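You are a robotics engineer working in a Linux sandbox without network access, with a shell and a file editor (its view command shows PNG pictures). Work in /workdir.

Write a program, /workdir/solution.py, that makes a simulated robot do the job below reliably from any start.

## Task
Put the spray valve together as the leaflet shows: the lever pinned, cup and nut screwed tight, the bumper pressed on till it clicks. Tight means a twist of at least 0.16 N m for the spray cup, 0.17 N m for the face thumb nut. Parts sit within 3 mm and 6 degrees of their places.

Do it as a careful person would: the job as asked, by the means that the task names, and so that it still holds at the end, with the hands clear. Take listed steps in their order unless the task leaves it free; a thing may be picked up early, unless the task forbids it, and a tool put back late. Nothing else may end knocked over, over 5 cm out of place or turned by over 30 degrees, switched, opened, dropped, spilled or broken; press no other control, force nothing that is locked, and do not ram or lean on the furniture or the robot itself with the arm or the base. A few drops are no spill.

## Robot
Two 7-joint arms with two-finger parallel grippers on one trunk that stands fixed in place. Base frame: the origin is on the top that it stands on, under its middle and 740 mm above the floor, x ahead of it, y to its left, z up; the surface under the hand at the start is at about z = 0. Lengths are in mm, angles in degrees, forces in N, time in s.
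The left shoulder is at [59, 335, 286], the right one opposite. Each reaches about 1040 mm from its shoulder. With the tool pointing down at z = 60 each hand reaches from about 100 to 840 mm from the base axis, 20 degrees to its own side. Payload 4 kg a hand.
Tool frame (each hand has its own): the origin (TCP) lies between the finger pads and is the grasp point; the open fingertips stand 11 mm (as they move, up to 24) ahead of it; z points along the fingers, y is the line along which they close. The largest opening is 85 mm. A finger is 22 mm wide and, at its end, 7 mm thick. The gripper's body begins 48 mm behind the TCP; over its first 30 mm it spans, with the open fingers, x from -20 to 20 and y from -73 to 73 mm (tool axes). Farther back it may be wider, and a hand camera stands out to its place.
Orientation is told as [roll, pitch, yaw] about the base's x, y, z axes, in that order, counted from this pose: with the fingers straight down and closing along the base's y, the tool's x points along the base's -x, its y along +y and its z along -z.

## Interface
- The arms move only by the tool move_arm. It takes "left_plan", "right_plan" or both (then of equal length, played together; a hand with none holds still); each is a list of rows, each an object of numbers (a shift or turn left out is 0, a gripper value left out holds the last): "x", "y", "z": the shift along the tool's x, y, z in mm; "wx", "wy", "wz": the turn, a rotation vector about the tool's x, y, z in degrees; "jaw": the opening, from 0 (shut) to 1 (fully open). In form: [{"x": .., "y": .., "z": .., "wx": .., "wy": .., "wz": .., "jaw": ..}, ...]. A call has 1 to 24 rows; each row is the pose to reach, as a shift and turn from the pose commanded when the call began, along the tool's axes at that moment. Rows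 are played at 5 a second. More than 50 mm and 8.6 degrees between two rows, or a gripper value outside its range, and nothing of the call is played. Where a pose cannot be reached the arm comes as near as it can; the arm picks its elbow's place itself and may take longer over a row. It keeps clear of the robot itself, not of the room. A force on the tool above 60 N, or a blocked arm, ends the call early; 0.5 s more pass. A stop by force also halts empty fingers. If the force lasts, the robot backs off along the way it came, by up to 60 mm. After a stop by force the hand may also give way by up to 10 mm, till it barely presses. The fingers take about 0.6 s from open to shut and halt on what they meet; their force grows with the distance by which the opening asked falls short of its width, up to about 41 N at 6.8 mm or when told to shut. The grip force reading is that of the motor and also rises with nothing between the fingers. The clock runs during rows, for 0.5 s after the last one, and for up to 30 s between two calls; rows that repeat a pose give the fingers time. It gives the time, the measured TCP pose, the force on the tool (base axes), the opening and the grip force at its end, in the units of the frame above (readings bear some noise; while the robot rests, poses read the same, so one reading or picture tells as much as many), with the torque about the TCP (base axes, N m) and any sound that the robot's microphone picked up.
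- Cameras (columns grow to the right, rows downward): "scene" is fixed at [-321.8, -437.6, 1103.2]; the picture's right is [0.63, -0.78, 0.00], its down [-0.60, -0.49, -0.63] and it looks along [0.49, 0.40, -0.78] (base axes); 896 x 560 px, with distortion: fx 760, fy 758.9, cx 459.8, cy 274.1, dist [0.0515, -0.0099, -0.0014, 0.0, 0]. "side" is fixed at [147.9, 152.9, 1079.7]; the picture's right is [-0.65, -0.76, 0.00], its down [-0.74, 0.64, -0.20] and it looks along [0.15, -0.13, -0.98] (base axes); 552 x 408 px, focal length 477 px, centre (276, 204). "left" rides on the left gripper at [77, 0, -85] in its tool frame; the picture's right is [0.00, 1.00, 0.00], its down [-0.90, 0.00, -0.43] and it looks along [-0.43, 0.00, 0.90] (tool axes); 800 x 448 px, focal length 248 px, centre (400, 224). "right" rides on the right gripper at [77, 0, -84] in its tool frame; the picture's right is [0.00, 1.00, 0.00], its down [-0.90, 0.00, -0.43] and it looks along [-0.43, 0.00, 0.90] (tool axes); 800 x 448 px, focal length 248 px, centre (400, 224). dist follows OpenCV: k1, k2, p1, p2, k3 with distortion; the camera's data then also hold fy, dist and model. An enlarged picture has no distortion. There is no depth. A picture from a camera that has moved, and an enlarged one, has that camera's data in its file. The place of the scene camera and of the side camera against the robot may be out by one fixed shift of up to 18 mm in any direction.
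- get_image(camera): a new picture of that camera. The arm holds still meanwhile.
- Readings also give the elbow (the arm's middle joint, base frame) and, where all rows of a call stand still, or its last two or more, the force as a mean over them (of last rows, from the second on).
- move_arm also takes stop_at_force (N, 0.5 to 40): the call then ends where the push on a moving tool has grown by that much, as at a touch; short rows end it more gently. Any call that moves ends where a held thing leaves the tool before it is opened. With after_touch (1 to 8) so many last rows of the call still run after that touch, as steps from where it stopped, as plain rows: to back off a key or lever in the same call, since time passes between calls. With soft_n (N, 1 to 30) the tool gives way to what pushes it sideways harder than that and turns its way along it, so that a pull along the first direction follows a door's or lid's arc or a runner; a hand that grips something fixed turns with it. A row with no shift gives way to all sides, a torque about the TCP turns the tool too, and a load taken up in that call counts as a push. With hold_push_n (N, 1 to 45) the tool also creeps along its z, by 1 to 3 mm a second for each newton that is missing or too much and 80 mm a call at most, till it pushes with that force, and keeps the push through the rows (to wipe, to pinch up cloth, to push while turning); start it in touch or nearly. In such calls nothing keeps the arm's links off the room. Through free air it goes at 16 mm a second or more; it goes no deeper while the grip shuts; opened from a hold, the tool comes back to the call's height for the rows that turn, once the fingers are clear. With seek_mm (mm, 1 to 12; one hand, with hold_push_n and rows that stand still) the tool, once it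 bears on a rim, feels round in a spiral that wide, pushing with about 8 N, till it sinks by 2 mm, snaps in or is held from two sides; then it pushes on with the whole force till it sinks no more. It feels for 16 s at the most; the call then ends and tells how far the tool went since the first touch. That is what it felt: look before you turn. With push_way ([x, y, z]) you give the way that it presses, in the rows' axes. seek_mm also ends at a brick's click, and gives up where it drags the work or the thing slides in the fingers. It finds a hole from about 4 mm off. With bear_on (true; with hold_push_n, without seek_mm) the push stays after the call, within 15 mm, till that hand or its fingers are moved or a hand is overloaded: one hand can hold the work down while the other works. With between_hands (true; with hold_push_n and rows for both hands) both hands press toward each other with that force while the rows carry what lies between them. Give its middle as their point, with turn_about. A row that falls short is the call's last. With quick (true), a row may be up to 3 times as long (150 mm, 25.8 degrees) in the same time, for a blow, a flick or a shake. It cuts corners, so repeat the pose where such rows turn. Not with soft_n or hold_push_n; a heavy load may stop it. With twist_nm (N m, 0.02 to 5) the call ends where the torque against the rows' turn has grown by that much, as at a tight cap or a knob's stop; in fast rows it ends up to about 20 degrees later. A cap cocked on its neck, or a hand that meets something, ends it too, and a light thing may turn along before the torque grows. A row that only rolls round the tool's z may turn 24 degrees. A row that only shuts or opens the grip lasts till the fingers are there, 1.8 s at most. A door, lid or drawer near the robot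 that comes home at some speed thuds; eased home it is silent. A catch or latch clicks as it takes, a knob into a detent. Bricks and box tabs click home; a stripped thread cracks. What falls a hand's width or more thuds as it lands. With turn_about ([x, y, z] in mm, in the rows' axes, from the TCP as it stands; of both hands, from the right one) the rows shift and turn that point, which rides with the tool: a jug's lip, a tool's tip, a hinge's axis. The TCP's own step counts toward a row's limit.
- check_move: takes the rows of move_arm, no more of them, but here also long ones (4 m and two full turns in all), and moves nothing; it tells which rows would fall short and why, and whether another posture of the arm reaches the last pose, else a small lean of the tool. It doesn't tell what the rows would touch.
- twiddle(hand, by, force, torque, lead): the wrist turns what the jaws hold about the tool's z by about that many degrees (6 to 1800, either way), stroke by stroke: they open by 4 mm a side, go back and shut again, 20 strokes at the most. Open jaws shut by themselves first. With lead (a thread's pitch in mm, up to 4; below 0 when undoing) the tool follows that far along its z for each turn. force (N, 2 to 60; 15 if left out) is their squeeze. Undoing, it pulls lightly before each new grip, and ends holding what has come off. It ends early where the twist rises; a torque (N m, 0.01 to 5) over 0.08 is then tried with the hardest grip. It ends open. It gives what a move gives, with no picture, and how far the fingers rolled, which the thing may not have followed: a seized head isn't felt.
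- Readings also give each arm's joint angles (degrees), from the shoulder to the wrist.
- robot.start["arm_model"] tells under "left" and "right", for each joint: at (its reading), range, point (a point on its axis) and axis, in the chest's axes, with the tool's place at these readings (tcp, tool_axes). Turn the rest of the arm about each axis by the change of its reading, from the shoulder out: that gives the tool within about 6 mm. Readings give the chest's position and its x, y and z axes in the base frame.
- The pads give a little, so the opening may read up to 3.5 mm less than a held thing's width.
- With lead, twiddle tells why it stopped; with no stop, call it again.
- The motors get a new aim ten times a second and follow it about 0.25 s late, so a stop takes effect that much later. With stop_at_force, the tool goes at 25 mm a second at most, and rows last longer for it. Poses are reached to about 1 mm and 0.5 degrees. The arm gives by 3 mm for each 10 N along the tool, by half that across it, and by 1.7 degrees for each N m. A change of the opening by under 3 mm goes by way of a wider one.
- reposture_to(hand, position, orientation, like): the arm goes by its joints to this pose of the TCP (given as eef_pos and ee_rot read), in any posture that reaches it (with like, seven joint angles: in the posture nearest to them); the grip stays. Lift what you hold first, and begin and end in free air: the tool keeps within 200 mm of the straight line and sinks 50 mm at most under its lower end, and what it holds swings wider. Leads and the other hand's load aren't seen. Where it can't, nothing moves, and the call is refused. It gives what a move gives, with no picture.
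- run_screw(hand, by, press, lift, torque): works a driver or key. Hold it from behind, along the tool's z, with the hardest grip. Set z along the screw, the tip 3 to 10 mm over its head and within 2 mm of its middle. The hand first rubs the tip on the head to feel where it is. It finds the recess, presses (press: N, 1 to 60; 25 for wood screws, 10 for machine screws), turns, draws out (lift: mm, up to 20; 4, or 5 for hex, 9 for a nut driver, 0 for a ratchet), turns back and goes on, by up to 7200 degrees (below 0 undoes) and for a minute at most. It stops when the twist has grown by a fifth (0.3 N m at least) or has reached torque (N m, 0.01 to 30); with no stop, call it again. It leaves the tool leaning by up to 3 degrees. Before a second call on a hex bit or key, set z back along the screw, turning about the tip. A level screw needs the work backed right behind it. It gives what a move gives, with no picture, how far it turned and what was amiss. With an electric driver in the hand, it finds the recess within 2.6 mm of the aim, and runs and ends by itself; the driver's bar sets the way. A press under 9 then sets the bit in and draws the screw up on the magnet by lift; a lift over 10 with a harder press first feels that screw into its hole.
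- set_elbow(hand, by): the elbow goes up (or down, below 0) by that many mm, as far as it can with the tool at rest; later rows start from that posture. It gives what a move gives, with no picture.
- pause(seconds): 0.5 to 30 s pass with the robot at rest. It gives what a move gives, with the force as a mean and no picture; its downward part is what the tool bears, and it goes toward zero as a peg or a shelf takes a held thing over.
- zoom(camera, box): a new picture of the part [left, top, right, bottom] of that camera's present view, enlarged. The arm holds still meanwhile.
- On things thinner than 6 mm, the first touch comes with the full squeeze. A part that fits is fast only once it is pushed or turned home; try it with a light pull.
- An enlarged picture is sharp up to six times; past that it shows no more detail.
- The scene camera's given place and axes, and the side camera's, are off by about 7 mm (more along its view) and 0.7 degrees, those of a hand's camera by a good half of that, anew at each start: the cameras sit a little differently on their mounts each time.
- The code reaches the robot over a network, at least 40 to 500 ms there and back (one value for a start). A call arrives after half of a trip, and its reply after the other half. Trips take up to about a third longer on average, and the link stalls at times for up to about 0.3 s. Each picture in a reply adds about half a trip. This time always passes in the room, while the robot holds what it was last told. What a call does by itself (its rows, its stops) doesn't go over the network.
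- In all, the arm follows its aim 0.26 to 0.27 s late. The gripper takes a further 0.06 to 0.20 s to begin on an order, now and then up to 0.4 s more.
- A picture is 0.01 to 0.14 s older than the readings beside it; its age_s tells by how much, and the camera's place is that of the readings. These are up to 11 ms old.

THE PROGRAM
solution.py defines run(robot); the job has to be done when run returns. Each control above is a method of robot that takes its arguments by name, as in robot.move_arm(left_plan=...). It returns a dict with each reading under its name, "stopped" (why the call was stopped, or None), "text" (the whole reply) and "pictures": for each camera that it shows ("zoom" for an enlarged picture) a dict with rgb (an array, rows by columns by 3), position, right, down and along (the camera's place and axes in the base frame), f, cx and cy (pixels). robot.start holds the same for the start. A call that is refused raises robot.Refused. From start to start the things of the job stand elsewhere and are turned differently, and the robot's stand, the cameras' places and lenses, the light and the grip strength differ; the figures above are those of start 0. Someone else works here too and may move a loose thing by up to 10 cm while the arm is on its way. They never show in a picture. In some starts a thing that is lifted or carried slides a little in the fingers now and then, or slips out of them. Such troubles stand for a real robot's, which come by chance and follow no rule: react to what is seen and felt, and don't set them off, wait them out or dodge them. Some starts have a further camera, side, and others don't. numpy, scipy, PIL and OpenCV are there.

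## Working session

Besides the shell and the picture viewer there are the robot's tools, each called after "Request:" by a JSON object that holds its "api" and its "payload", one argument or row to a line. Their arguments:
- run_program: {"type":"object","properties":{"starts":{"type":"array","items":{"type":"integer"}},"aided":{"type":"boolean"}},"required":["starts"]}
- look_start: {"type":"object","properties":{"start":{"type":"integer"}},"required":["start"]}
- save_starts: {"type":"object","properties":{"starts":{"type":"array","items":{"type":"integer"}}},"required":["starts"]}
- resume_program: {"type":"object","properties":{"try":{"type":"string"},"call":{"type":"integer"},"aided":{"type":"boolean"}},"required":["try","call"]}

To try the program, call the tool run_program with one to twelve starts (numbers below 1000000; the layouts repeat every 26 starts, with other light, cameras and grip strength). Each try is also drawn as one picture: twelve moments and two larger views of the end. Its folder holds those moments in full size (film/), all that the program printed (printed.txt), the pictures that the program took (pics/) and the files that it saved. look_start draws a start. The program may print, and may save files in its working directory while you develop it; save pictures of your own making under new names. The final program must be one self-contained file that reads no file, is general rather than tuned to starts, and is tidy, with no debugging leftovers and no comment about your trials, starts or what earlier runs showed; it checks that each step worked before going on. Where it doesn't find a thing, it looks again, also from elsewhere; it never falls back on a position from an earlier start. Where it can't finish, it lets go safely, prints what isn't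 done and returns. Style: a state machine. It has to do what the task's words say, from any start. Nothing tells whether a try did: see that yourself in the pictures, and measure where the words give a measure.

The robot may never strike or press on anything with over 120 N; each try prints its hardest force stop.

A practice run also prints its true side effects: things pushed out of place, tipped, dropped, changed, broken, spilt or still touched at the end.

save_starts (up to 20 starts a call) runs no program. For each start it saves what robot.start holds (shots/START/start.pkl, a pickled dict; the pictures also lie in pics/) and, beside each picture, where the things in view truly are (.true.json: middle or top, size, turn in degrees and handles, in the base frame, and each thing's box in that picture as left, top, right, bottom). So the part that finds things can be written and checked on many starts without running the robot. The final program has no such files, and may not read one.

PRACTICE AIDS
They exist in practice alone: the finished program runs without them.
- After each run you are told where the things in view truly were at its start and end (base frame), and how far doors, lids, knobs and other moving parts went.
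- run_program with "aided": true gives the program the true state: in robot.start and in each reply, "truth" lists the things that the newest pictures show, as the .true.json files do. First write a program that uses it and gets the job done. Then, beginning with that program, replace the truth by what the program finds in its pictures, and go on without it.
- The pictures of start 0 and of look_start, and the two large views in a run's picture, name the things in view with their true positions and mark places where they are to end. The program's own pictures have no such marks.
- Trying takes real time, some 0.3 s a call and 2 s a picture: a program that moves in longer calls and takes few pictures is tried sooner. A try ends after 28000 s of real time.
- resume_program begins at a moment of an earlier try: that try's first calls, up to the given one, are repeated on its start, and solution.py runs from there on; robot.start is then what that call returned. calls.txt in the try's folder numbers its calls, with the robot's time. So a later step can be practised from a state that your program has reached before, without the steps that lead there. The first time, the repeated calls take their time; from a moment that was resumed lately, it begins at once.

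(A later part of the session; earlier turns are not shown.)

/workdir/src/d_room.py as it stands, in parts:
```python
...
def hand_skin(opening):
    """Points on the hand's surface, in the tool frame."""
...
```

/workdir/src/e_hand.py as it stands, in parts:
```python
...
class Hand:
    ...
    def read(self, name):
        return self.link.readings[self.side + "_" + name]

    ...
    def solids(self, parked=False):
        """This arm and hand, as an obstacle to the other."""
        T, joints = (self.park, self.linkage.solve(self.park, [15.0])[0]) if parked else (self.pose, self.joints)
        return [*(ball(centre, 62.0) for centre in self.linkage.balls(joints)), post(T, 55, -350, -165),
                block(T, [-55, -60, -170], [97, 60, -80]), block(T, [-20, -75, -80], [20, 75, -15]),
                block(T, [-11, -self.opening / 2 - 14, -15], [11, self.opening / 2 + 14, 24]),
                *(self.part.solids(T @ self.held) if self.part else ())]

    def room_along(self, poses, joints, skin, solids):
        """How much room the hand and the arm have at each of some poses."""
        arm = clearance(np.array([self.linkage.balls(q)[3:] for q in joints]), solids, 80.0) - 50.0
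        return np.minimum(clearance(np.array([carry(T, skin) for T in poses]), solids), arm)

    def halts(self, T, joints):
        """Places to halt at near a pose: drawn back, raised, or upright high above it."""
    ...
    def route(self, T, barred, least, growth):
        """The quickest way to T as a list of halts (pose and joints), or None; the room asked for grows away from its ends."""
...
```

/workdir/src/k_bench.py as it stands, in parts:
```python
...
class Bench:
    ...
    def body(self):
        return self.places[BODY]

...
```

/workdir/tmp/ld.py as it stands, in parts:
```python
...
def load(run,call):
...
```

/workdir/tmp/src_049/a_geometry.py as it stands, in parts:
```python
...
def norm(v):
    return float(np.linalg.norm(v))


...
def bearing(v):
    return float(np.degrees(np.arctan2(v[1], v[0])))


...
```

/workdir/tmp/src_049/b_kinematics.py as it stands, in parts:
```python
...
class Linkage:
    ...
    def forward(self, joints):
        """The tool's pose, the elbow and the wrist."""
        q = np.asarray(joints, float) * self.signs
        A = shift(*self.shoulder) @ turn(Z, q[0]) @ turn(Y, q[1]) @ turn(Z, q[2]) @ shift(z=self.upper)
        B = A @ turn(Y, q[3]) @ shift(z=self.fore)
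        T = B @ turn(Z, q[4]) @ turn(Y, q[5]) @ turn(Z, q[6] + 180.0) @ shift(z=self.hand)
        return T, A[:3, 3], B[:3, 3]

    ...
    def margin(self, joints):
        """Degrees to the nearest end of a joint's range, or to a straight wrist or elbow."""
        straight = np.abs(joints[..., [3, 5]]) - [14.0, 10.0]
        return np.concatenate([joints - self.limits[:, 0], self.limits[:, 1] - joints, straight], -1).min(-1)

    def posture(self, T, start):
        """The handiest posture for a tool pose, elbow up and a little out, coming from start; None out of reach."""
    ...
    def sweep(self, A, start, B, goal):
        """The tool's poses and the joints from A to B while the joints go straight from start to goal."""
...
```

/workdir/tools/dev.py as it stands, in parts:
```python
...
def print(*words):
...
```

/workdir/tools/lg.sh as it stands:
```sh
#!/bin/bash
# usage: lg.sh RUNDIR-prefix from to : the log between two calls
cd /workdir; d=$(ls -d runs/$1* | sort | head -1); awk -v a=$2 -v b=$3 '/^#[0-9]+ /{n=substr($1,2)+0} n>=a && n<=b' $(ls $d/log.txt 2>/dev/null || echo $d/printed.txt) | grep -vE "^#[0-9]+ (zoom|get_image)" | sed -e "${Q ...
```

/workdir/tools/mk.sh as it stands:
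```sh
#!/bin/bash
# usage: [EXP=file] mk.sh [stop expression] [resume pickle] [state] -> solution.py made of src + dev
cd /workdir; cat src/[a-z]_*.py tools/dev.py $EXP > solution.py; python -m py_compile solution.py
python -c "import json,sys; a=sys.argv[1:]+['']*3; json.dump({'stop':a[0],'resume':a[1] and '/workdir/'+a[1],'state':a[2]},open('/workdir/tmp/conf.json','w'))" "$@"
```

```bash
cd /workdir; cat src/b_kinematics.py src/d_room.py; W=170 tools/lg.sh 053_start28 222 252
```

```text
# -------------------------------------------------------------- kinematics

class Linkage:
    """One arm as a ball joint, an elbow and a ball joint: near enough to plan with."""

    def __init__(self, model, chest, side):
        points = np.array(model["point"], float) + chest
        self.shoulder = np.array([points[0, 0], points[0, 1], points[1, 2]])
        self.upper = norm(points[3] - points[1])
        self.fore = norm(points[5] - points[3])
        self.hand = norm(np.array(model["tcp"]) + chest - points[5])
        self.limits = np.array(model["range"], float)
        self.out = 1.0 if side == "left" else -1.0
        self.signs = np.array([-self.out, 1, self.out, 1, self.out, 1, self.out])
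        self.rest = self.solve(placed(turn(Z, 180.0) @ DOWN, self.shoulder + [330.0, 30.0 * self.out, 90.0]), [15.0])[0]

    def forward(self, joints):
        """The tool's pose, the elbow and the wrist."""
        q = np.asarray(joints, float) * self.signs
        A = shift(*self.shoulder) @ turn(Z, q[0]) @ turn(Y, q[1]) @ turn(Z, q[2]) @ shift(z=self.upper)
        B = A @ turn(Y, q[3]) @ shift(z=self.fore)
        T = B @ turn(Z, q[4]) @ turn(Y, q[5]) @ turn(Z, q[6] + 180.0) @ shift(z=self.hand)
        return T, A[:3, 3], B[:3, 3]

    def solve(self, T, swivels):
        """Joints for a tool pose, a row for each angle by which the elbow is swung outward; none out of reach."""
        reach = T[:3, 3] - self.hand * T[:3, 2] - self.shoulder
        length = norm(reach)
        if not abs(self.upper - self.fore) + 1.0 < length < self.upper + self.fore - 1.0:
            return np.zeros((0, 7))
        along, angles = reach / length, np.radians(-self.out * np.array(swivels, float))[:, None]
        top = unit(Z - along * along[2])
        side = np.cross(along, top)
        up, hinge = np.cos(angles) * top + np.sin(angles) * side, np.sin(angles) * top - np.cos(angles) * side
        foot = (self.upper ** 2 - self.fore ** 2 + length ** 2) / (2 * length)
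        height = np.sqrt(self.upper ** 2 - foot ** 2)
        upper = np.stack([height * along - foot * up, self.upper * hinge, foot * along + height * up], 2) / self.upper
        fore = np.stack([-height * along - (length - foot) * up, self.fore * hinge, (length - foot) * along - height * up], 1)
        wrist = fore @ T[:3, :3] * [-1.0, -1.0, 1.0] / self.fore
        bend = np.degrees(np.arctan2(height, foot) + np.arctan2(height, length - foot))
        joints = np.column_stack([*self.euler(upper), np.full(len(up), bend), *self.euler(wrist)]) * self.signs
        behind = upper[:, :2, 2] @ reach[:2] < 0
        return wrap(np.where(behind[:, None], joints * [1, -1, 1, 1, 1, 1, 1] + [180, 0, 180, 0, 0, 0, 0], joints))

    @staticmethod
    def euler(R):
        return np.degrees([np.arctan2(R[:, 1, 2], R[:, 0, 2]), np.arccos(np.clip(R[:, 2, 2], -1, 1)),
                           np.arctan2(R[:, 2, 1], -R[:, 2, 0])])

    def margin(self, joints):
        """Degrees to the nearest end of a joint's range, or to a straight wrist or elbow."""
        straight = np.abs(joints[..., [3, 5]]) - [14.0, 10.0]
        return np.concatenate([joints - self.limits[:, 0], self.limits[:, 1] - joints, straight], -1).min(-1)

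    def posture(self, T, start):
        """The handiest posture for a tool pose, elbow up and a little out, coming from start; None out of reach."""
        swivels = np.array([15, 0, 30, 45, -15, 60])
        choices = self.solve(T, swivels)
        if not len(choices):
            return None
        efforts = np.abs(choices - start).max(1) + 0.2 * np.linalg.norm(choices - start, axis=1)
        return choices[np.argmin(efforts + 7.0 * np.maximum(20.0 - self.margin(choices), 0.0) + 0.6 * np.abs(swivels - 15))]

    def sweep(self, A, start, B, goal):
        """The tool's poses and the joints from A to B while the joints go straight from start to goal."""
        count = int(max(np.abs(goal - start).max() / 9.0, np.abs(goal - start)[:4].max() / 2.5)) + 2
        shares = np.linspace(0, 1, count)
        joints = [start + s * (goal - start) for s in shares]
        poses = [self.forward(q)[0] for q in joints]
        first, last = A[:3, 3] - poses[0][:3, 3], B[:3, 3] - poses[-1][:3, 3]
        return [shift(*(1 - s) * first + s * last) @ P for s, P in zip(shares, poses)], joints

    def balls(self, joints):
        """Points along the upper arm and the forearm."""
        _, elbow, wrist = self.forward(joints)
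        return np.vstack([np.linspace(self.shoulder, elbow, 8)[2:], np.linspace(elbow, wrist, 7)])


# --------------------------------------------------------------- clearance

FULL_OPENING = 85.0
TRAY_FLOOR = 4.0
TABLE_HALF = 600.0


def tip_reach(opening):
    """How far the fingertips stand ahead of the TCP."""
    return 24.3 - 57.15 + np.sqrt(57.15 ** 2 - (opening / 2 - 5.6) ** 2)


def spaced(corners, spacing):
    corners = np.asarray(corners, float)
    return np.vstack([np.linspace(a, b, int(norm(b - a) / spacing) + 2) for a, b in zip(corners, corners[1:])])


def box_skin(low, high, spacing=9.0):
    axes = [np.linspace(a, b, int((b - a) / spacing) + 2) for a, b in zip(low, high)]
    points = np.stack(np.meshgrid(*axes), -1).reshape(-1, 3)
    return points[np.any((points == low) | (points == high), 1)]


def tube_skin(radius, first, last, spacing=14.0):
    return np.array([radius * heading(a) + z * Z for z in np.arange(first, last, spacing) for a in range(0, 360, 18)])


HAND_BACK = np.vstack([
    box_skin([-30, -42, -100], [30, 42, -66]), tube_skin(40, -170, -95), tube_skin(47, -355, -170, 20.0),
    box_skin([-55, -15, -120], [-32, 15, -84]), box_skin([63, -17, -114], [97, 17, -82]),
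    box_skin([32, -46, -166], [78, 46, -138], 14.0)])


@functools.lru_cache(maxsize=64)
def hand_skin(opening):
    """Points on the hand's surface, in the tool frame."""
    inner, tip = opening / 2, tip_reach(opening)
    spread = opening / FULL_OPENING
    finger = spaced([(inner, tip - 37), (inner, tip), (inner + 8.5, tip), (inner + 8.5, tip - 6),
                     (inner + 13, tip - 10), (inner + 14, tip - 30)], 3.0)
    links = spaced([(inner + 1, tip - 40), (inner + 18, tip - 37), (inner + 33, tip - 49),
                    (63 + 12 * spread, -60 - 22 * spread), (56 + 14 * spread, -72 - 22 * spread), (40, -92)], 5.0)
    palm = spaced([(0, -48), (inner + 1, min(tip - 40, -48))], 6.0)
    half = [(x, y, z) for outline, xs in ((finger, np.linspace(-11, 11, 5)), (links, np.linspace(-16, 16, 5)),
                                          (palm, (-20, 0, 20))) for x in xs for y, z in outline]
    return np.vstack([half, np.array(half) * [1, -1, 1], HAND_BACK])


def solid(T, half, corner=0.0, coat=0.0):
    """A box round a pose as a row of numbers; it is widened by a round corner, and all over by a coat."""
    reach = np.abs(T[:3, :3]) @ np.add(half, [corner, corner, 0.0]) + coat
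    return np.concatenate([T[:3, 3] - reach, T[:3, 3] + reach, inverse(T)[:3].ravel(), half, [corner, coat]])


def block(T, low, high):
    return solid(T @ shift(*np.add(low, high) / 2), np.subtract(high, low) / 2)


def post(T, radius, bottom, top):
    return solid(T @ shift(z=(bottom + top) / 2), [0.0, 0.0, (top - bottom) / 2], radius)


def ball(centre, radius):
    return solid(shift(*centre), np.zeros(3), coat=radius)


def clearance(points, solids, most=30.0):
    """For each set of points, the least distance to the solids, if that is less than most."""
    flat, rows = points.reshape(-1, 3), np.reshape(solids, (-1, 23))
    least = np.full(len(flat), most)
    for row in rows[np.all((rows[:, :3] < flat.max(0) + most) & (rows[:, 3:6] > flat.min(0) - most), 1)]:
        near = np.flatnonzero(np.all((flat > row[:3] - most) & (flat < row[3:6] + most), 1))
        x, y, z = (np.abs(carry(row[6:18].reshape(3, 4), flat[near])) - row[18:21]).T
        aside = np.hypot(np.maximum(x, 0), np.maximum(y, 0)) + np.minimum(np.maximum(x, y), 0) - row[21]
        distance = np.hypot(np.maximum(aside, 0), np.maximum(z, 0)) + np.minimum(np.maximum(aside, z), 0) - row[22]
        least[near] = np.minimum(least[near], distance)
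    return least.reshape(points.shape[:-1]).min(-1)


def above_floor(solids):
    """The solids without the table and the trays' floors."""
    return [row for row in solids if row[5] > TRAY_FLOOR + 0.1]


def tray_solids(T):
    rims = [block(T, [-170, y - 2, 0], [170, y + 2, 14]) for y in (-128, 128)]
    rims += [block(T, [x - 2, -130, 0], [x + 2, 130, 14]) for x in (-168, 168)]
    return rims + [block(T, [-170, -130, 0], [170, 130, TRAY_FLOOR])]


def leaflet_solids(T):
    """T: the middle of the front foot, x pointing into the leaflet. What lies beyond the table's ends is kept clear of, too."""
    beyond = [block(T @ shift(y=side * (TABLE_HALF + gap + 300.0)), [-800, -300, 0], [200, 300, height])
              for side in (1, -1) for gap, height in ((80.0, 120), (200.0, 300))]
    return [block(T @ turn(Y, 30.0), [-3, -213, -10], [50, 213, 312]), block(T, [150, -213, 0], [200, 213, 268]), *beyond]


class Room:
    """What stands about, by name."""

    def __init__(self):
        self.things = {"table": [block(np.eye(4), [-2000, -2000, -500], [2000, 2000, 0])],
                       "trunk": [post(np.eye(4), 58, 0, 125), block(np.eye(4), [-110, -45, 115], [100, 45, 150]),
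                                 post(np.eye(4), 32, 0, 1500), post(shift(60, 330), 60, 0, 340),
                                 post(shift(60, -330), 60, 0, 340)]}

    @contextlib.contextmanager
    def with_also(self, name, solids):
        """Keep some further space free for a while."""
        self.things[name] = solids
        try:
            yield
        finally:
            del self.things[name]

    def solids(self, without=()):
        return [solid for name, solids in self.things.items() if name not in without for solid in solids]
#222 mv l2  p=[255.2,119.8,178.0] r=[0,-20,-90] F=[0.3,-0.1,-0.1] w=24.6 t=504
#223 mv l3  p=[254.9,89.0,176.5] r=[0,-20,-90] F=[0,-0.4,1.1] w=24.6 t=505
#224 mv l3 sf8.0 p=[256.1,79.0,175.9] r=[0,0,-90] F=[0.4,-0.4,-0.4] w=24.6 t=506
STATE push_home pivot pin call=224 t=506 real=831 leve[88,-1,140]/60 pin[37,-21,157]/95
#225 mv l1  p=[256.2,79.0,175.7] r=[0,0,-90] F=[0,0.5,0.5] w=0.1 t=507
  SEE body [226] sp=[4,4,0,0,0,3] sup=0.67 merit=0.63 moved=[0.1,0,0]/[0,0,0.3] err=[-0.4,-0.6,0] tilt=0 dyaw=0.3
  SEE pin [227] sp=[7,1,1,0,0,1] sup=0.55 merit=0.50 moved=[-0.2,-8.3,-0.9]/[0,0,-0.5] err=[0.5,0.3,0.1] tilt=95
#228 mv l1 sf6.0 p=[257.4,80.7,175.5] r=[0,0,-90] F=[-0.8,-0.9,0.1] w=0.1 t=510
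#229 mv l20 sf3.0 p=[256.4,84.8,176.0] r=[0,0,-90] F=[-0.7,-0.4,-0.8] w=0.1 t=511 STOP: row 6 force
#230 mv l5 hold_push=5.0 push_way=[1.0,0,0] p=[256.0,93.3,176.1] r=[0,0,-90] F=[0.6,-0.3,0.6] w=0.1 t=513
#231 mv l2  p=[256.2,78.9,176.0] r=[0,0,-90] F=[-0.4,-0.7,0.3] w=0.1 t=514
  SEE body [232] sp=[4,4,0,0,0,3] sup=0.67 merit=0.60 moved=[0,0.2,0]/[0,0,0] err=[-0.4,-0.4,0] tilt=0 dyaw=0.3
  SEE pin [233] sp=[7,1,1,0,0,1] sup=0.43 merit=0.41 moved=[-0.5,1.0,-0.3]/[0,0,-0.6] err=[0.2,0.7,-0.3] tilt=92
#234 mv l2 sf6.0 p=[256.0,91.0,175.8] r=[0,0,-90] F=[1.2,-0.6,0.3] w=0.1 t=517
#235 mv l10 sf4.0 p=[256.6,97.0,176.2] r=[0,0,-90] F=[-0.2,-0.3,-0.3] w=0.1 t=519 STOP: row 10 force
#236 mv l5 hold_push=6.0 push_way=[1.0,0,0] p=[256.4,97.2,176.5] r=[0,0,-90] F=[0.7,-4.8,-0.2] w=0.1 t=521
#237 mv l2  p=[255.7,80.5,176.4] r=[0,0,-90] F=[-0.3,0.5,-0.2] w=0.1 t=522
  SEE body [238] sp=[4,4,0,0,0,3] sup=0.66 merit=0.64 moved=[-0.1,-0.3,0]/[0,0,-0.1] err=[-0.4,-0.7,0] tilt=0 dyaw=0.2
  SEE pin [239] sp=[7,1,1,0,0,1] sup=0.47 merit=0.45 moved=[-0.6,4.5,-0.1]/[0,0,-0.6] err=[0,-0.1,-0.1] tilt=92
#240 mv l1 sf8.0 p=[255.5,80.7,177.4] r=[0,0,-90] F=[0.7,0,0.3] w=0.1 t=524
#241 mv l4 sf8.0 p=[254.8,80.6,257.6] r=[0,0,-90] F=[-0.1,0.1,0.4] w=0.1 t=528
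STATE hang_lever squeeze lever call=241 t=528 real=878 leve[88,-1,140]/60 pin[37,-7,158]/92
#242 rp l  p=[360.4,490.2,376.4] r=[0,0,180] F=[1.0,-0.2,0.2] w=0.1 t=534
#243 mv r1  p=[343.6,120.6,131.5] r=[89,25,-1] F=[-0.4,0,-0.7] w=15.2 t=535
#244 mv r13  p=[286.7,121.2,79.1] r=[28,62,-65] F=[0.2,0,0.4] w=14.7 t=538
#245 mv r1  p=[286.5,121.2,79.1] r=[28,62,-65] F=[1.0,-0.7,0.6] w=24.1 t=540
#246 mv r4 sf8.0 p=[283.2,67.2,105.5] r=[27,62,-65] F=[-0.6,-0.5,0.4] w=24.1 t=544
    TEXT: right hand out of reach, approached as far as the arm can: row 4 (row 4: joint 4, 5 at its end (1 is at the shoulder); short by 11.0 mm and 0 degrees)
  SEE lever [247] sp=[2,2,2,0,0,8] sup=0.72 merit=0.66 moved=[-1.7,-0.3,-0.9]/[0,0,-1.9] err=[-0.8,-0.8,0.8] tilt=2
STATE drop_in mesh strainer call=247 t=544 real=904 leve[46,0,104]/2 pin[38,-7,158]/90
  PLAN mesh strainer right cost=169 cam=-150 open=29 tcp=[-11.6,282.8,31.0]
In drop_in: the right hand finds no way to its goal
STATE recover mesh strainer call=247 t=544 real=925 leve[46,0,104]/2 pin[38,-7,158]/90
#248 mv l2  p=[360.5,490.0,376.4] r=[0,0,180] F=[-0.2,0.2,-0.4] w=14.5 t=566
#249 reposture_to REFUSED [283,67,175] [27,62,-65] [-8,55,-60,147,-164,42,-117] it found no way there; nothing moved
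#249 rp r  p=[289.3,68.2,146.7] r=[27,62,-65] F=[0.5,0.5,0.3] w=24.1 t=568
#250 reposture_to REFUSED [283,67,175] [27,62,-65] [-8,55,-60,147,-164,42,-117] it found no way there; nothing moved
#250 rp r  p=[288.9,68.6,163.2] r=[27,62,-65] F=[0,0.8,-0.5] w=24.1 t=569
#251 reposture_to REFUSED [283,67,175] [27,62,-65] [-8,55,-60,147,-164,42,-117] it found no way there; nothing moved
In recover: the right hand finds no way to its goal
STATE recover mesh strainer call=250 t=569 real=950 leve[46,0,104]/2 pin[38,-7,158]/90
In recover: the right hand finds no way to its goal
STATE recover mesh strainer call=250 t=569 real=951 leve[46,0,104]/2 pin[38,-7,158]/90
In recover: the right hand finds no way to its goal
STATE recover mesh strainer call=250 t=569 real=953 leve[46,0,104]/2 pin[38,-7,158]/90
In recover: the right hand finds no way to its goal
STATE recover mesh strainer call=250 t=569 real=954 leve[46,0,104]/2 pin[38,-7,158]/90
In recover: the right hand finds no way to its goal
STATE recover mesh strainer call=250 t=569 real=955 leve[46,0,104]/2 pin[38,-7,158]/90
In recover: the right hand finds no way to its goal
STATE recover mesh strainer call=250 t=569 real=956 leve[46,0,104]/2 pin[38,-7,158]/90
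In recover: the right hand finds no way to its goal
STATE finish mesh strainer call=250 t=569 real=958 leve[46,0,104]/2 pin[38,-7,158]/90
In finish: the right hand finds no way to its goal
STATE finish mesh strainer call=250 t=569 real=960 leve[46,0,104]/2 pin[38,-7,158]/90
In finish: the right hand finds no way to its goal
STATE finish mesh strainer call=250 t=569 real=961 leve[46,0,104]/2 pin[38,-7,158]/90
In finish: the right hand finds no way to its goal
Not done: hold-open ring, mesh strainer, flow restrictor, spray cup, face gasket, spray face, face thumb nut, rubber bumper
MEM 416 MB
```

```bash
cd /workdir; Q='s/zzz//' W=230 tools/lg.sh 053_start28 196 252 | grep -v "SEE" | grep -E "^#(19[6-9]|20[0-9]|24[2-9]|25)" | cut -c1-220; sed -n 158,200p src/k_bench.py; cat tmp/ld.py; cat tools/dev.py
```

```text
#196 rp r  p=[360.3,-490.0,415.5] r=[0,0,-180] F=[0.5,-0.7,-0.2] w=9.9 q=[-27,4,1,83,0,94,29] t=456
#197 reposture_to REFUSED [383,122,131] [90,25,0] [12,69,-15,119,-110,79,-104] it found no way there; nothing moved
#197 reposture_to REFUSED [414,-77,276] [4,-70,108] [-7,38,-7,102,-57,86,-40] it found no way there; nothing moved
#197 rp r  p=[419.5,-268.3,309.0] r=[-27,-25,161] F=[-0.3,-0.7,-1.2] w=9.9 q=[-17,21,-4,92,-28,90,-6] t=459
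#198 rp r  p=[414.0,-76.0,275.7] r=[3,-70,108] F=[0,0.2,-0.6] w=9.9 q=[-7,38,-7,101,-57,86,-40] t=462
#199 rp r  p=[383.1,121.5,130.0] r=[90,26,0] F=[-0.1,-0.8,-0.5] w=9.9 q=[11,70,-16,118,-109,78,-103] t=467
#200 reposture_to REFUSED [255,96,216] [0,-20,-90] [-56,-11,-79,131,-39,50,-88] it found no way there; nothing moved
#200 rp l  p=[352.4,222.4,295.9] r=[11,-9,-141] F=[0.6,0.2,0.7] w=15.5 q=[-65,4,-73,110,-11,67,-44] t=471
#201 reposture_to REFUSED [255,96,216] [0,-20,-90] [-56,-11,-79,131,-39,50,-88] it found no way there; nothing moved
#201 rp l  p=[299.1,133.2,254.2] r=[7,-17,-115] F=[1.1,1.0,-0.1] w=15.5 q=[-56,1,-76,120,-21,55,-75] t=473
#202 rp l  p=[255.6,96.0,214.9] r=[0,-20,-90] F=[0.6,-0.2,-0.6] w=15.5 q=[-64,-10,-85,129,-38,51,-87] t=475
#203 mv r2 sf6.0 p=[365.2,121.3,129.8] r=[90,26,0] F=[-0.5,-0.1,-1.3] w=9.9 q=[12,71,-17,121,-110,79,-100] t=476
#208 mv r1  p=[362.5,120.5,130.6] r=[89,25,-1] F=[-0.7,-0.3,0.2] w=9.9 q=[12,70,-17,122,-111,78,-99] t=481
#209 mv r1  p=[362.9,120.1,131.1] r=[89,25,-1] F=[-0.3,-0.6,-1.1] w=9.9 q=[12,70,-17,122,-111,78,-99] t=482
#242 rp l  p=[360.4,490.2,376.4] r=[0,0,180] F=[1.0,-0.2,0.2] w=0.1 q=[-90,27,-95,88,27,94,-4] t=534
#243 mv r1  p=[343.6,120.6,131.5] r=[89,25,-1] F=[-0.4,0,-0.7] w=15.2 q=[12,71,-17,125,-113,80,-95] t=535
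#244 mv r13  p=[286.7,121.2,79.1] r=[28,62,-65] F=[0.2,0,0.4] w=14.7 q=[14,67,-36,139,-153,59,-123] t=538
#245 mv r1  p=[286.5,121.2,79.1] r=[28,62,-65] F=[1.0,-0.7,0.6] w=24.1 q=[14,67,-36,139,-153,59,-123] t=540
#246 mv r4 sf8.0 p=[283.2,67.2,105.5] r=[27,62,-65] F=[-0.6,-0.5,0.4] w=24.1 q=[-11,82,-62,145,-176,47,-84] t=544
#248 mv l2  p=[360.5,490.0,376.4] r=[0,0,180] F=[-0.2,0.2,-0.4] w=14.5 q=[-90,27,-95,88,27,94,-4] t=566
#249 reposture_to REFUSED [283,67,175] [27,62,-65] [-8,55,-60,147,-164,42,-117] it found no way there; nothing moved
#249 rp r  p=[289.3,68.2,146.7] r=[27,62,-65] F=[0.5,0.5,0.3] w=24.1 q=[-12,72,-65,145,-176,42,-94] t=568
#250 reposture_to REFUSED [283,67,175] [27,62,-65] [-8,55,-60,147,-164,42,-117] it found no way there; nothing moved
#250 rp r  p=[288.9,68.6,163.2] r=[27,62,-65] F=[0,0.8,-0.5] w=24.1 q=[-12,67,-66,145,-175,40,-98] t=569
#251 reposture_to REFUSED [283,67,175] [27,62,-65] [-8,55,-60,147,-164,42,-117] it found no way there; nothing moved
                break
        for part in [part for part, merit in merits.items() if merit == 0.0]:
            self.forget(part)
        return merits

    def free_places(self, part, rest):
        """Poses in which a part can lie by itself, on the table or in a tray, at spots that are well spread."""
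        solids = above_floor(self.room.solids((part.name,)))
        spots = np.array([(x, y, 8.0) for x in range(170, 561, 15) for y in range(-375, 376, 15)])
        rooms = clearance(spots[:, None], solids, part.radius + 45.0)
        merits = np.where(rooms > 25.0, rooms - 0.1 * np.linalg.norm(spots - [340.0, 0.0, 8.0], axis=1), -np.inf)
        for _ in range(9):
            if merits.max() > -np.inf:
                spot = spots[np.argmax(merits)]
                merits[np.linalg.norm(spots - spot, axis=1) < 70.0] = -np.inf
                level = 0.0 if self.tray_under(spot) is None else TRAY_FLOOR
                places = [shift(*spot[:2], level) @ turn(Z, yaw) @ rest for yaw in range(0, 360, 30)]
                yield [T for T in places if clearance(carry(T, part.skin), solids) > 12.0]

    # -- close up

    def sight(self, part, T, views, spans, frame=None, scenery=(), least=DOUBTFUL):
        sighting = Sighting(part, T, views, spans, frame, scenery)
        if sighting.merit < least:
            raise Trouble("the %s is not seen where it should be" % part.name)
        return sighting.pose

    def sight_loose(self, part, views):
        """Set right the place of a part that lies about; one that has fallen may lean or be reversed."""
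        def attempt(T, lean=0.0):
            swivel = part.has_yaw(T) * np.clip(400.0 / part.radius, 6.0, 10.0)
            pitch = max(lean, 6.0 * (part.round_about is X and part.foot(T) < 7.0))
            frame = shift(*part.centre(T)) @ turn(Z, bearing(T[:3, 0]))
            return Sighting(part, T, views, [6, 6, 4 * (part is not BODY), lean, pitch, swivel], frame, scenery)

        T, scenery = self.places[part], self.scenery(part)
        best = attempt(T)
        if part.round_about is Z and T[2, 2] < 0.9:
            self.fallen.add(part)
            upright = attempt(shift(*part.centre(T)[:2], self.level(part, T[:3, 3])) @ part.rests[0])
            best = upright if upright.merit > 0.9 * best.merit else best
        if part is not BODY and (part in self.fallen or best.merit < SURE):
            for start in [best.pose, T] + [part.reversed(T)] * (part is NUT):
import sys; sys.path.insert(0,'/workdir/tools')
from L import *
import re
np.set_printoptions(suppress=True,precision=1,linewidth=200)
ALL={p.name:p for p in (LEAFLET,TRAY,BODY,HEAD,FOOT,*LOOSE)}
def load(run,call):
    d=sorted(glob.glob('/workdir/runs/%s*'%run))[0]
    s=pickle.load(open(d+'/state_%d.pkl'%call,'rb'))
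    rb=Fake(); rb.start={**pickle.load(open('/workdir/shots/0/start.pkl','rb')),**s['start']}
    for l in open(d+'/log.txt' if os.path.exists(d+'/log.txt') else d+'/printed.txt'):
        m=re.match(r'#(\d+) \w+ ([lr])\d* .*p=(\[.*?\]) r=(\[.*?\]).* w=([\d.]+) q=(\[.*?\])',l)
        if m and int(m[1])<=call:
            h={'l':'left','r':'right'}[m[2]]
            rb.start.update({h+'_eef_pos':eval(m[3]),h+'_ee_rot':eval(m[4]),h+'_gripper_width':float(m[5]),h+'_joint angles':eval(m[6])})
    job=Job(rb); hand={h.side:h for h in job.hands}
    job.worker, job.holder = hand[s["worker"]], hand.get(s["holder"])
    job.todo = [ALL[n] for n in s["todo"]] if "todo" in s else [p for p in job.todo[:-1] if p.name not in s["done"]] + [RING]
    job.bench.cradles, job.bench.fallen = {ALL[n]: v for n, v in s.get("cradles", {}).items()}, {ALL.get(n) for n in s.get("fallen", [])}
    for h,row in zip(job.hands,s['hands']):
        h.correction,h.bias,h.aim,name,h.held,h.width,h.way_out=row; h.part=ALL.get(name)
    b=job.bench
    b.fixtures=[(ALL[n],T) for n,T in s['fixtures']]
    b.places,b.fitted=({ALL[n]:T for n,T in s[k].items()} for k in ('places','fitted'))
    job.room.things=s['things']
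    return job
def sights(run):
    d=sorted(glob.glob('/workdir/runs/%s*'%run))[0]; out=[]
    with open(d+'/sights.pkl','rb') as f:
        while True:
            try: out.append(dict(pickle.load(f),dir=d))
            except EOFError: return out
def pic_of(d,n):
    calls=[int(l.split()[0]) for l in open(d+'/calls.txt') if l.split()[-1:]==['zoom']]
    pics=sorted(glob.glob(d+'/pics/*_zoom.png'),key=lambda f:int(os.path.basename(f).split('_')[0]))
    return pics[calls.index(n)-len(calls)]
def views_of(s):
    vs=[]
    for n,side,P,opening in s['views']:
        v=loadview(pic_of(s['dir'],n)); assert norm(v.eye-P[:3,3])<15; v.pose=P; v.opening=opening; v.number=n; vs.append(v)
    return vs
def scenery_of(s): return [(ALL[n].shape if n in ALL else FINGER,U) for n,U in s['scenery']]
def sight_at(run,n,k=0): return [s for s in sights(run) if s['views'][-1][0]==n][k]


# ---- development aids (not part of the final program)
import time as _time, pickle as _pickle, os as _os, json as _json
np.set_printoptions(suppress=True, precision=2, linewidth=220)
TRUTH, _count, _job = {}, [0], [None]
_plain_call = Link.call
_say = print


def print(*words):
    line = " ".join(map(str, words))
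    with open("log.txt", "a") as f:
        f.write(line + "\n")
    if line.startswith(("Not done", "The spray")):
        _say(line[:60])
        import resource
        print("MEM %d MB" % (resource.getrusage(0).ru_maxrss // 1024))


_ALL = {p.name: p for p in (LEAFLET, TRAY, BODY, HEAD, FOOT, *LOOSE)}


def _note_truth(reply):
    for t in reply.get("truth") or []:
        TRUTH[t["name"].split()[-1]] = dict(t, at=_count[0])


def _f(v, d=1):
    return "[" + ",".join("%.*f" % (d, x) for x in v) + "]"


def _logged_call(self, name, **arguments):
    t0 = _time.time()
    _count[0] += 1
    try:
        reply = _plain_call(self, name, **arguments)
    except self.robot.Refused as e:
        print("#%d %s REFUSED %s %s" % (_count[0], name, " ".join(_f(arguments[k], 0) for k in ("position", "orientation", "like") if k in arguments), str(e)[:200]))
        _count[0] -= 1
        raise
    _note_truth(reply)
    side = arguments.get("hand") or arguments.get("camera") or ("left" if "left_plan" in arguments else "right")
    opts = " ".join("%s=%s" % (k[:9], _f(v) if isinstance(v, list) else v) for k, v in arguments.items() if not k.endswith("_plan") and k not in ("hand", "camera", "like", "box", "position", "orientation"))
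    if name == "check_move":
        print("#%d check %s" % (_count[0], reply["text"][:400].replace("\n", " | ")))
    elif name in ("get_image", "zoom"):
        print("#%d %s %s" % (_count[0], name, side))
    else:
        r = self.readings
        n = len(arguments.get(side + "_plan", []))
        print("#%d %s %s%s %s p=%s r=%s F=%s w=%.1f q=%s t=%.0f (%.0fs)%s" % (
            _count[0], name.replace("move_arm", "mv").replace("reposture_to", "rp"), side[0], n or "", opts, _f(r[side + "_eef_pos"]), _f(r[side + "_ee_rot"], 0), _f(r[side + "_contact_force"]),
            r[side + "_gripper_width"], _f(r[side + "_joint angles"], 0), r["time_s"], _time.time() - t0,
            " STOP: %s" % reply["stopped"].split("; the commanded")[0][:150] if reply["stopped"] else ""))
        known = ("time_s", "left_", "right_", "chest", "left joints", "right joints", "truth", "stops so far", "stopped")
        extra = [l for l in reply["text"].split("\n") if l.strip() and not l.startswith(known)]
        if extra: print("    TEXT:", " | ".join(extra)[:400])
    return reply


Link.call = _logged_call
_plain_sighting = Sighting.__init__
_plain_zoom = Hand.zoom


def _zoom(self, box):
    view = _plain_zoom(self, box)
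    view.number, view.side = _count[0], self.side
    return view


Hand.zoom = _zoom


def _sighting(self, part, T, views, spans, frame=None, scenery=(), *more, **named):
    t0 = _time.process_time()
    _plain_sighting(self, part, T, views, spans, frame, scenery, *more, **named)
    key = "body" if part in (HEAD, FOOT) else part.name.split()[-1]
    t = TRUTH.get(key)
    note = ""
    if t and t["at"] >= views[0].number:
        c = self.pose[:3, 3] + 90 * Z if key == "body" else part.centre(self.pose)
        note = " err=%s tilt=%s" % (_f(c - t["centre"]), t["tilt"])
        if key == "body": note += " dyaw=%.1f" % wrap(bearing(self.pose[:3, 0]) - t["yaw"])
    d = inverse(T) @ self.pose
    print("  SEE %s %s sp=%s sup=%.2f merit=%.2f moved=%s/%s%s (%.1fs)" % (key, [v.number for v in views], _f(spans, 0), self.support, self.merit, _f(part.centre(self.pose) - part.centre(T)), _f(turn_vector(d)), note, _time.process_time() - t0))
    with open("sights.pkl", "ab") as f:
        _pickle.dump(dict(part=part.name, start=T, pose=self.pose, spans=spans, frame=frame, merit=self.merit, truth=t,
                          views=[(v.number, v.side, v.pose, v.opening) for v in views],
                          scenery=[(next((p.name for p in _ALL.values() if p.shape is s), "finger"), U) for s, U in scenery]), f)


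Sighting.__init__ = _sighting
_plain_find = Bench.find_part


def _find_part(self, survey, part, known, *more):
    merit, T = _plain_find(self, survey, part, known, *more)
    t = TRUTH.get(part.name.split()[-1])
    if merit < 0.35 or t and T is not None and norm(part.centre(T)[:2] - t["centre"][:2]) > 4:
        print("  FIND %s %.2f %s truth %s" % (part.name, merit, None if T is None else _f(part.centre(T), 0), t and (t["centre"], t["tilt"])))
    return merit, T


Bench.find_part = _find_part
_plain_plan = Fetcher.choose_grip


def _plan(self, part, *a):
    t0 = _time.process_time()
    p = _plain_plan(self, part, *a)
    print("  PLAN %s %s cost=%.0f cam=%.0f open=%.0f tcp=%s (%.1fs)" % (part.name, p.hand.side, p.cost, bearing((p.place @ p.grip)[:3, 0]), p.opening, _f((p.place @ p.grip)[:3, 3]), _time.process_time() - t0))
    return p


Fetcher.choose_grip = _plan
_plain_enter = Job.enter


def _enter(self, state):
    if state != "choose":
        b = self.bench
        name = lambda p: p and p.name
        _pickle.dump(dict(state=state, part=name(self.part), todo=[p.name for p in self.todo], cradles={p.name: v for p, v in b.cradles.items()}, fallen=[name(p) for p in b.fallen], sounds=self.link.sounds, brought=[p.name for p in self.brought], worker=self.worker.side, holder=self.holder and self.holder.side,
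                          hands=[(h.correction, h.bias, h.aim, name(h.part), h.held, h.width, h.way_out) for h in self.hands],
                          fixtures=[(p.name, T) for p, T in b.fixtures], places={p.name: T for p, T in b.places.items()},
                          fitted={p.name: T for p, T in b.fitted.items()}, things=self.room.things,
                          start=_START[0], count=_count[0]), open("state_%d.pkl" % _count[0], "wb"))
        line = ""
        if "body" in TRUTH and b.fitted:
            t = TRUTH["body"]
            B = shift(*t["centre"][:2]) @ turn(Z, t["yaw"])
            line = " ".join("%s%s/%d" % (k[:4], _f(carry(inverse(B), TRUTH[k]["centre"]), 0), TRUTH[k]["tilt"]) for k in [p.name.split()[-1] for p in b.fitted][-2:] if k in TRUTH)
        print("STATE %s %s call=%d t=%.0f real=%.0f %s" % (state, name(self.part), _count[0], self.link.readings["time_s"], _time.time() - _T0[0], line))
    if _STOP[0] and _STOP[0](self, state):
        return "end"
    return _plain_enter(self, state)


Job.enter = _enter
_START, _T0, _STOP = [None], [0.0], [None]


def run(robot):
    _T0[0] = _time.time()
    conf = _json.load(open("/workdir/tmp/conf.json"))
    if conf.get("stop"):
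        _STOP[0] = eval("lambda job, state: " + conf["stop"])
    if "arm_model" in robot.start and robot.start["time_s"] < 1.0:
        _START[0] = {"arm_model": robot.start["arm_model"], "chest position": robot.start["chest position"]}
        _note_truth(robot.start)
        return Job(robot).run()
    s = min((_pickle.load(open(f if f.startswith("/") else "/workdir/" + f, "rb")) for f in conf["resume"].split(",")),
            key=lambda s: sum(norm(h[2][:3, 3] - robot.start[side + "_eef_pos"]) for h, side in zip(s["hands"], ("left", "right"))))
    _START[0], _count[0] = s["start"], s["count"]
    robot.start = {**robot.start, **s["start"], "pictures": _pickle.load(open("/workdir/shots/0/start.pkl", "rb"))["pictures"]}
    job = Job(robot)
    hand = {h.side: h for h in job.hands}
    job.worker, job.holder = hand[s["worker"]], hand.get(s["holder"])
    job.todo = [_ALL[n] for n in s["todo"]] if "todo" in s else [p for p in job.todo[:-1] if p.name not in s["done"]] + [RING]
    job.bench.cradles, job.bench.fallen = {_ALL[n]: v for n, v in s.get("cradles", {}).items()}, {_ALL.get(n) for n in s.get("fallen", [])}
    job.link.sounds = s.get("sounds", [])
    job.brought = {_ALL[n] for n in s.get("brought", [])}
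    for h, row in zip(job.hands, s["hands"]):
        h.correction, h.bias, h.aim, name, h.held, h.width, h.way_out = row
        h.part = _ALL.get(name)
    b = job.bench
    b.fixtures = [(_ALL[n], T) for n, T in s["fixtures"]]
    b.places, b.fitted = ({_ALL[n]: T for n, T in s[k].items()} for k in ("places", "fitted"))
    job.room.things = s["things"]
    job.run(conf.get("state") or s["state"])
```

```bash
cd /workdir; tools/mk.sh >/dev/null; cd tmp; cat > t1.py <<'E'
exec(open('ld.py').read())
for call in (247,250):
    job=load('053_start28',call); h=job.hands[1]
    print(job.bench.body[:3,3], bearing(job.bench.body[:3,0]), h.joints, h.linkage.limits.T)
    skin = np.vstack([hand_skin(h.opening)[::3], h.load]); solids=h.room.solids()+h.other.solids()
    print('room here',h.room_along([h.pose],[h.joints],skin,solids))
    for P,q in h.halts(h.pose,h.joints):
        poses,js=h.linkage.sweep(h.pose,h.joints,P,q)
        print(P[:3,3],q,h.linkage.margin(q),h.room_along(poses,js,skin,solids))
    for name in h.room.things:
        r=h.room_along([h.pose],[h.joints],skin,h.room.things[name])
        if r<28: print(name,r)
    print(h.route(h.park,[],28,0.15), h.route(h.park,[],7,0.05))
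E
python t1.py
```

```text
[217.6 138.3  -0. ] 0.1912270347731574 [ -11.   82.  -62.  145. -176.   47.  -84.] [[-175. -126. -175.    2. -175. -117. -175.]
 [ 175.  126.  175.  145.  175.  117.  175.]]
room here [30.]
[282.9  67.8 175.3] [  -8.8   54.9  -59.4  147.2 -162.7   41.3 -117.6] -2.1731163640028512 [30.  30.  30.  30.  25.8 20.9 17.3 15.5 15.2 14.9 14.7 15.7]
[279.7  31.6 252.1] [ -29.7   41.1  -78.5  147.  -154.4   24.1 -136.6] -2.0302828592512014 [30.  30.  25.6 23.2 26.1 30.  30.  30.  30.  30.  30.  30.  30.  30.  30.  30.  30.  30. ]
[282.9  67.8 300. ] [ -31.    36.9  -89.6  139.8 -164.    15.3 -137.8] 5.218156137210826 [30.  30.  23.5 23.  26.6 30.  30.  30.  30.  30.  30.  30.  30.  30.  30.  30.  30.  30.  30.  30. ]
[275.8 -13.6 363. ] [ -71.6   32.2 -114.6  137.6  -62.8   18.9  119.1] 7.431988023329666 [30.  26.2 30.  30.  30.  30.  30.  30.  30.  30.  30.  30.  30.  30.  30.  30.  30.  30.  30.  30.  30.  30.  30.  30.  30.  30. ]
[282.9  67.8 320. ] [ 39.4  22.6 -32.6  79.1  12.1  81.8 -84. ] 35.18952841384623 [30.  20.  17.9 13.8 21.1 28.1 30.  30.  30.  30.  30.  30.  30.  30.  30.  30.  30.  30.  30.  30.  30.  30.  30.  30.  30.  30.  30.  30. ]
[221.3 -42.1 420. ] [ -8.8   9.  -81.8  83.5   8.9  95.1 -84. ] 21.863702447935395 [30.  30.  30.  30.  30.  30.  30.  30.  30.  30.  30.  30.  30.  30.  30.  30.  30.  30.  30.  30.  21.6 12.9  8.7 13.7 26.7 30.  30.  30.  30.  30.  30. ]
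None [(array([[ -0.2,   1. ,   0.1, 282.9],
       [  0.4,   0. ,   0.9,  67.8],
       [  0.9,   0.2,  -0.4, 175.3],
       [  0. ,   0. ,   0. ,   1. ]]), array([  -8.8,   54.9,  -59.4,  147.2, -162.7,   41.3, -117.6])), (array([[ -0.2,   1. ,   0.1, 275.8],
       [  0.4,   0. ,   0.9, -13.6],
       [  0.9,   0.2,  -0.4, 363. ],
       [  0. ,   0. ,   0. ,   1. ]]), array([ -71.6,   32.2, -114.6,  137.6,  -62.8,   18.9,  119.1])), (array([[   1. ,    0.2,   -0. ,  360.1],
       [   0.2,   -1. ,   -0. , -490. ],
       [  -0. ,    0. ,   -1. ,  320. ],
       [   0. ,    0. ,    0. ,    1. ]]), array([-87.5,  11.1, -70.6,  99.2,  10.8,  77.3,  28.1])), (array([[   1. ,   -0. ,    0. ,  360.1],
       [  -0. ,   -1. ,    0. , -490. ],
       [   0. ,    0. ,   -1. ,  375.7],
       [   0. ,    0. ,    0. ,    1. ]]), array([-28.1,   3.6,   0. ,  90.2,   0. ,  86.3,  28.1]))]
[217.6 138.3  -0. ] 0.1912270347731574 [ -12.   67.  -66.  145. -175.   40.  -98.] [[-175. -126. -175.    2. -175. -117. -175.]
 [ 175.  126.  175.  145.  175.  117.  175.]]
room here [15.2]
[288.6  69.2 233. ] [ -17.7   45.   -71.9  144.  -164.6   28.8 -126.3] 0.9541397681470016 [15.2 16.3 19.3 23.9 27.5 30.  30.  30.  30.  30. ]
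[285.4  33.  309.8] [ -43.2   35.4  -94.6  140.8 -132.4   12.3 -167.6] 2.321608133297275 [15.2 22.3 30.  30.  30.  30.  30.  30.  30.  30.  30.  30.  30.  30. ]
[288.6  69.2 300. ] [ -30.7   37.2  -88.8  138.9 -161.8   14.6 -139.3] 4.642667471909874 [15.2 18.5 27.2 30.  30.  30.  30.  30.  30.  30.  30.  30.  30. ]
[281.5 -12.2 420.7] [ 99.9 -31.5  54.9 128.8 -42.7  26.2  92.8] 16.200535309061365 [15.2 10.5  8.3  9.   0.6 -3.2 -4.9 -1.6  0.1 -0.5 -1.9 -3.4 -3.2 -2.7 -2.3 -2.2 -0.7 -1.1  2.4  2.5  1.7  1.   2.4  5.5 10.9 17.4 25.3 30.  30.  30.  30.  30.  30.  30.  30.  30.  30.  30.  30.
 30.  30.  30.  30.  30.  30.  30.  30.  30.  30.  30. ]
[288.6  69.2 320. ] [ 39.5  23.1 -32.   78.3  12.1  82.1 -98. ] 34.93394446214825 [15.2 19.3 30.  30.  30.  30.  30.  30.  30.  30.  30.  30.  30.  30.  30.  30.  30.  30.  30.  30.  30.  30.  30.  30.  30.  30.  30.  30. ]
[224.  -43.6 420. ] [ -9.4   9.  -81.8  83.5   8.9  95.1 -98. ] 21.863702447935395 [15.2 30.  30.  30.  30.  30.  30.  30.  30.  30.  30.  30.  30.  30.  30.  30.  24.9 11.7  5.3  6.7 19.9 30.  30.  30.  30.  30. ]
valve body [15.2]
None None
```

```bash
cd /workdir/tmp; cat > t1.py <<'E'
exec(open('ld.py').read())
job=load('053_start28',250); h=job.hands[1]
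skin = np.vstack([hand_skin(h.opening)[::3], h.load]); solids=h.room.solids()+h.other.solids()
T=h.park; goal=h.linkage.posture(T,h.joints)
stops=[(h.pose,h.joints),(T,goal)]
stops+=h.halts(*stops[0])+h.halts(*stops[1]); stops.append((h.linkage.forward(h.linkage.rest)[0], h.linkage.rest))
for i,s in enumerate(stops): print(i,s[0][:3,3],s[1])
for i,a in enumerate(stops[:8]):
    row=[]
    for j,b in enumerate(stops):
        if i==j: row.append('      -      '); continue
        poses,js=h.linkage.sweep(*a,*b)
        places = np.array([P[:3, 3] for P in poses])
        bulge = np.linalg.norm(places - np.linspace(places[0], places[-1], len(poses)), axis=1).max()
        row.append('%3d/%3d/%3d  '%(bulge,places[[0, -1], 2].min()-places[:, 2].min(),h.room_along(poses,js,skin,solids).min()))
    print(i,''.join(row))
E
python t1.py
```

```text
0 [288.6  69.2 163. ] [ -12.   67.  -66.  145. -175.   40.  -98.]
1 [ 360.1 -490.   375.7] [-28.1   3.6   0.   90.2   0.   86.3  28.1]
2 [288.6  69.2 233. ] [ -17.7   45.   -71.9  144.  -164.6   28.8 -126.3]
3 [285.4  33.  309.8] [ -43.2   35.4  -94.6  140.8 -132.4   12.3 -167.6]
4 [288.6  69.2 300. ] [ -30.7   37.2  -88.8  138.9 -161.8   14.6 -139.3]
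5 [281.5 -12.2 420.7] [ 99.9 -31.5  54.9 128.8 -42.7  26.2  92.8]
6 [288.6  69.2 320. ] [ 39.5  23.1 -32.   78.3  12.1  82.1 -98. ]
7 [224.  -43.6 420. ] [ -9.4   9.  -81.8  83.5   8.9  95.1 -98. ]
8 [ 360.1 -490.   425.7] [-28.1   3.7   0.   80.9   0.   95.4  28.1]
9 [ 360.1 -490.   485.7] [-28.1   5.3  -0.   68.    0.  106.7  28.1]
10 [ 360.1 -490.   445.7] [-28.1   4.   -0.   76.9   0.   99.1  28.1]
11 [ 360.1 -490.   545.7] [-28.1   9.    0.   51.7   0.  119.3  28.1]
12 [ 360.1 -490.   415.7] [-28.1   3.6   0.   82.9   0.   93.6  28.1]
13 [ 360.1 -490.   320. ] [-87.5  11.1 -70.6  99.2  10.8  77.3  28.1]
14 [ 351.3 -485.3  420. ] [-97.6   9.  -81.8  83.5   8.9  95.1  28.1]
15 [ 390.1 -360.   375.7] [-75.    9.6 -81.6  91.4   9.5  87.2  -6.9]
0       -      260/  0/ 15    9/  0/ 15   56/  0/ 15   28/  0/ 15  139/ 26/ -4  246/  0/ 15  309/  0/  5  275/  0/ 15  295/  0/ 15  281/  0/ 15  318/  0/ 15  272/  0/ 15  293/  0/ 15  333/  0/ 15  303/  0/ 15  
1 260/  0/ 15        -      249/  0/ 30  222/  0/ 30  257/  0/ 30  103/  0/ 30  121/  0/ 30   98/  0/ 30    0/  0/ 30    4/  0/ 30    1/  0/ 30   13/  0/ 30    0/  0/ 30   12/  0/ 30   12/  0/ 30   15/ 12/ 30  
2   9/  0/ 15  249/  0/ 30        -       17/  0/ 30    3/  0/ 30  114/ 39/  8  234/  0/ 30  276/  0/ 13  264/  0/ 30  282/  0/ 30  269/  0/ 30  303/  0/ 30  261/  0/ 30  253/  0/ 30  285/  0/ 30  258/  0/ 30  
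3  56/  0/ 15  222/  0/ 30   17/  0/ 30        -        3/  0/ 30  133/ 92/ 30  179/ 10/ 30  213/  0/ 30  235/  0/ 30  249/  0/ 30  240/  0/ 30  265/  0/ 30  232/  0/ 30  206/  3/ 30  229/  0/ 30  200/  0/ 30  
4  28/  0/ 15  257/  0/ 30    3/  0/ 30    3/  0/ 30        -      118/ 70/ 30  227/  0/ 30  267/  0/ 24  272/  0/ 30  289/  0/ 30  278/  0/ 30  310/  0/ 30  269/  0/ 30  249/  0/ 30  280/  0/ 30  249/  0/ 30  
5 139/ 26/ -4  103/  0/ 30  114/ 39/  8  133/ 92/ 30  118/ 70/ 30        -       70/  0/ 30   93/ 42/ 30  105/  0/ 30  109/  0/ 30  106/  0/ 30  118/  0/ 30  105/  3/ 30  108/ 13/ 30  121/ 42/ 30   89/ 31/ 30  
6 246/  0/ 15  121/  0/ 30  234/  0/ 30  179/ 10/ 30  227/  0/ 30   70/  0/ 30        -       14/  0/ 30  124/  0/ 30  130/  0/ 30  125/  0/ 30  139/  0/ 30  123/  0/ 30  122/  0/ 30  125/  0/ 30   75/  0/ 30  
7 309/  0/  5   98/  0/ 30  276/  0/ 13  213/  0/ 30  267/  0/ 24   93/ 42/ 30   14/  0/ 30        -       98/  9/ 30  101/  0/ 30   99/  2/ 30  106/  0/ 30   98/  9/ 30   98/  0/ 30   93/  0/ 30   53/  0/ 30  
```

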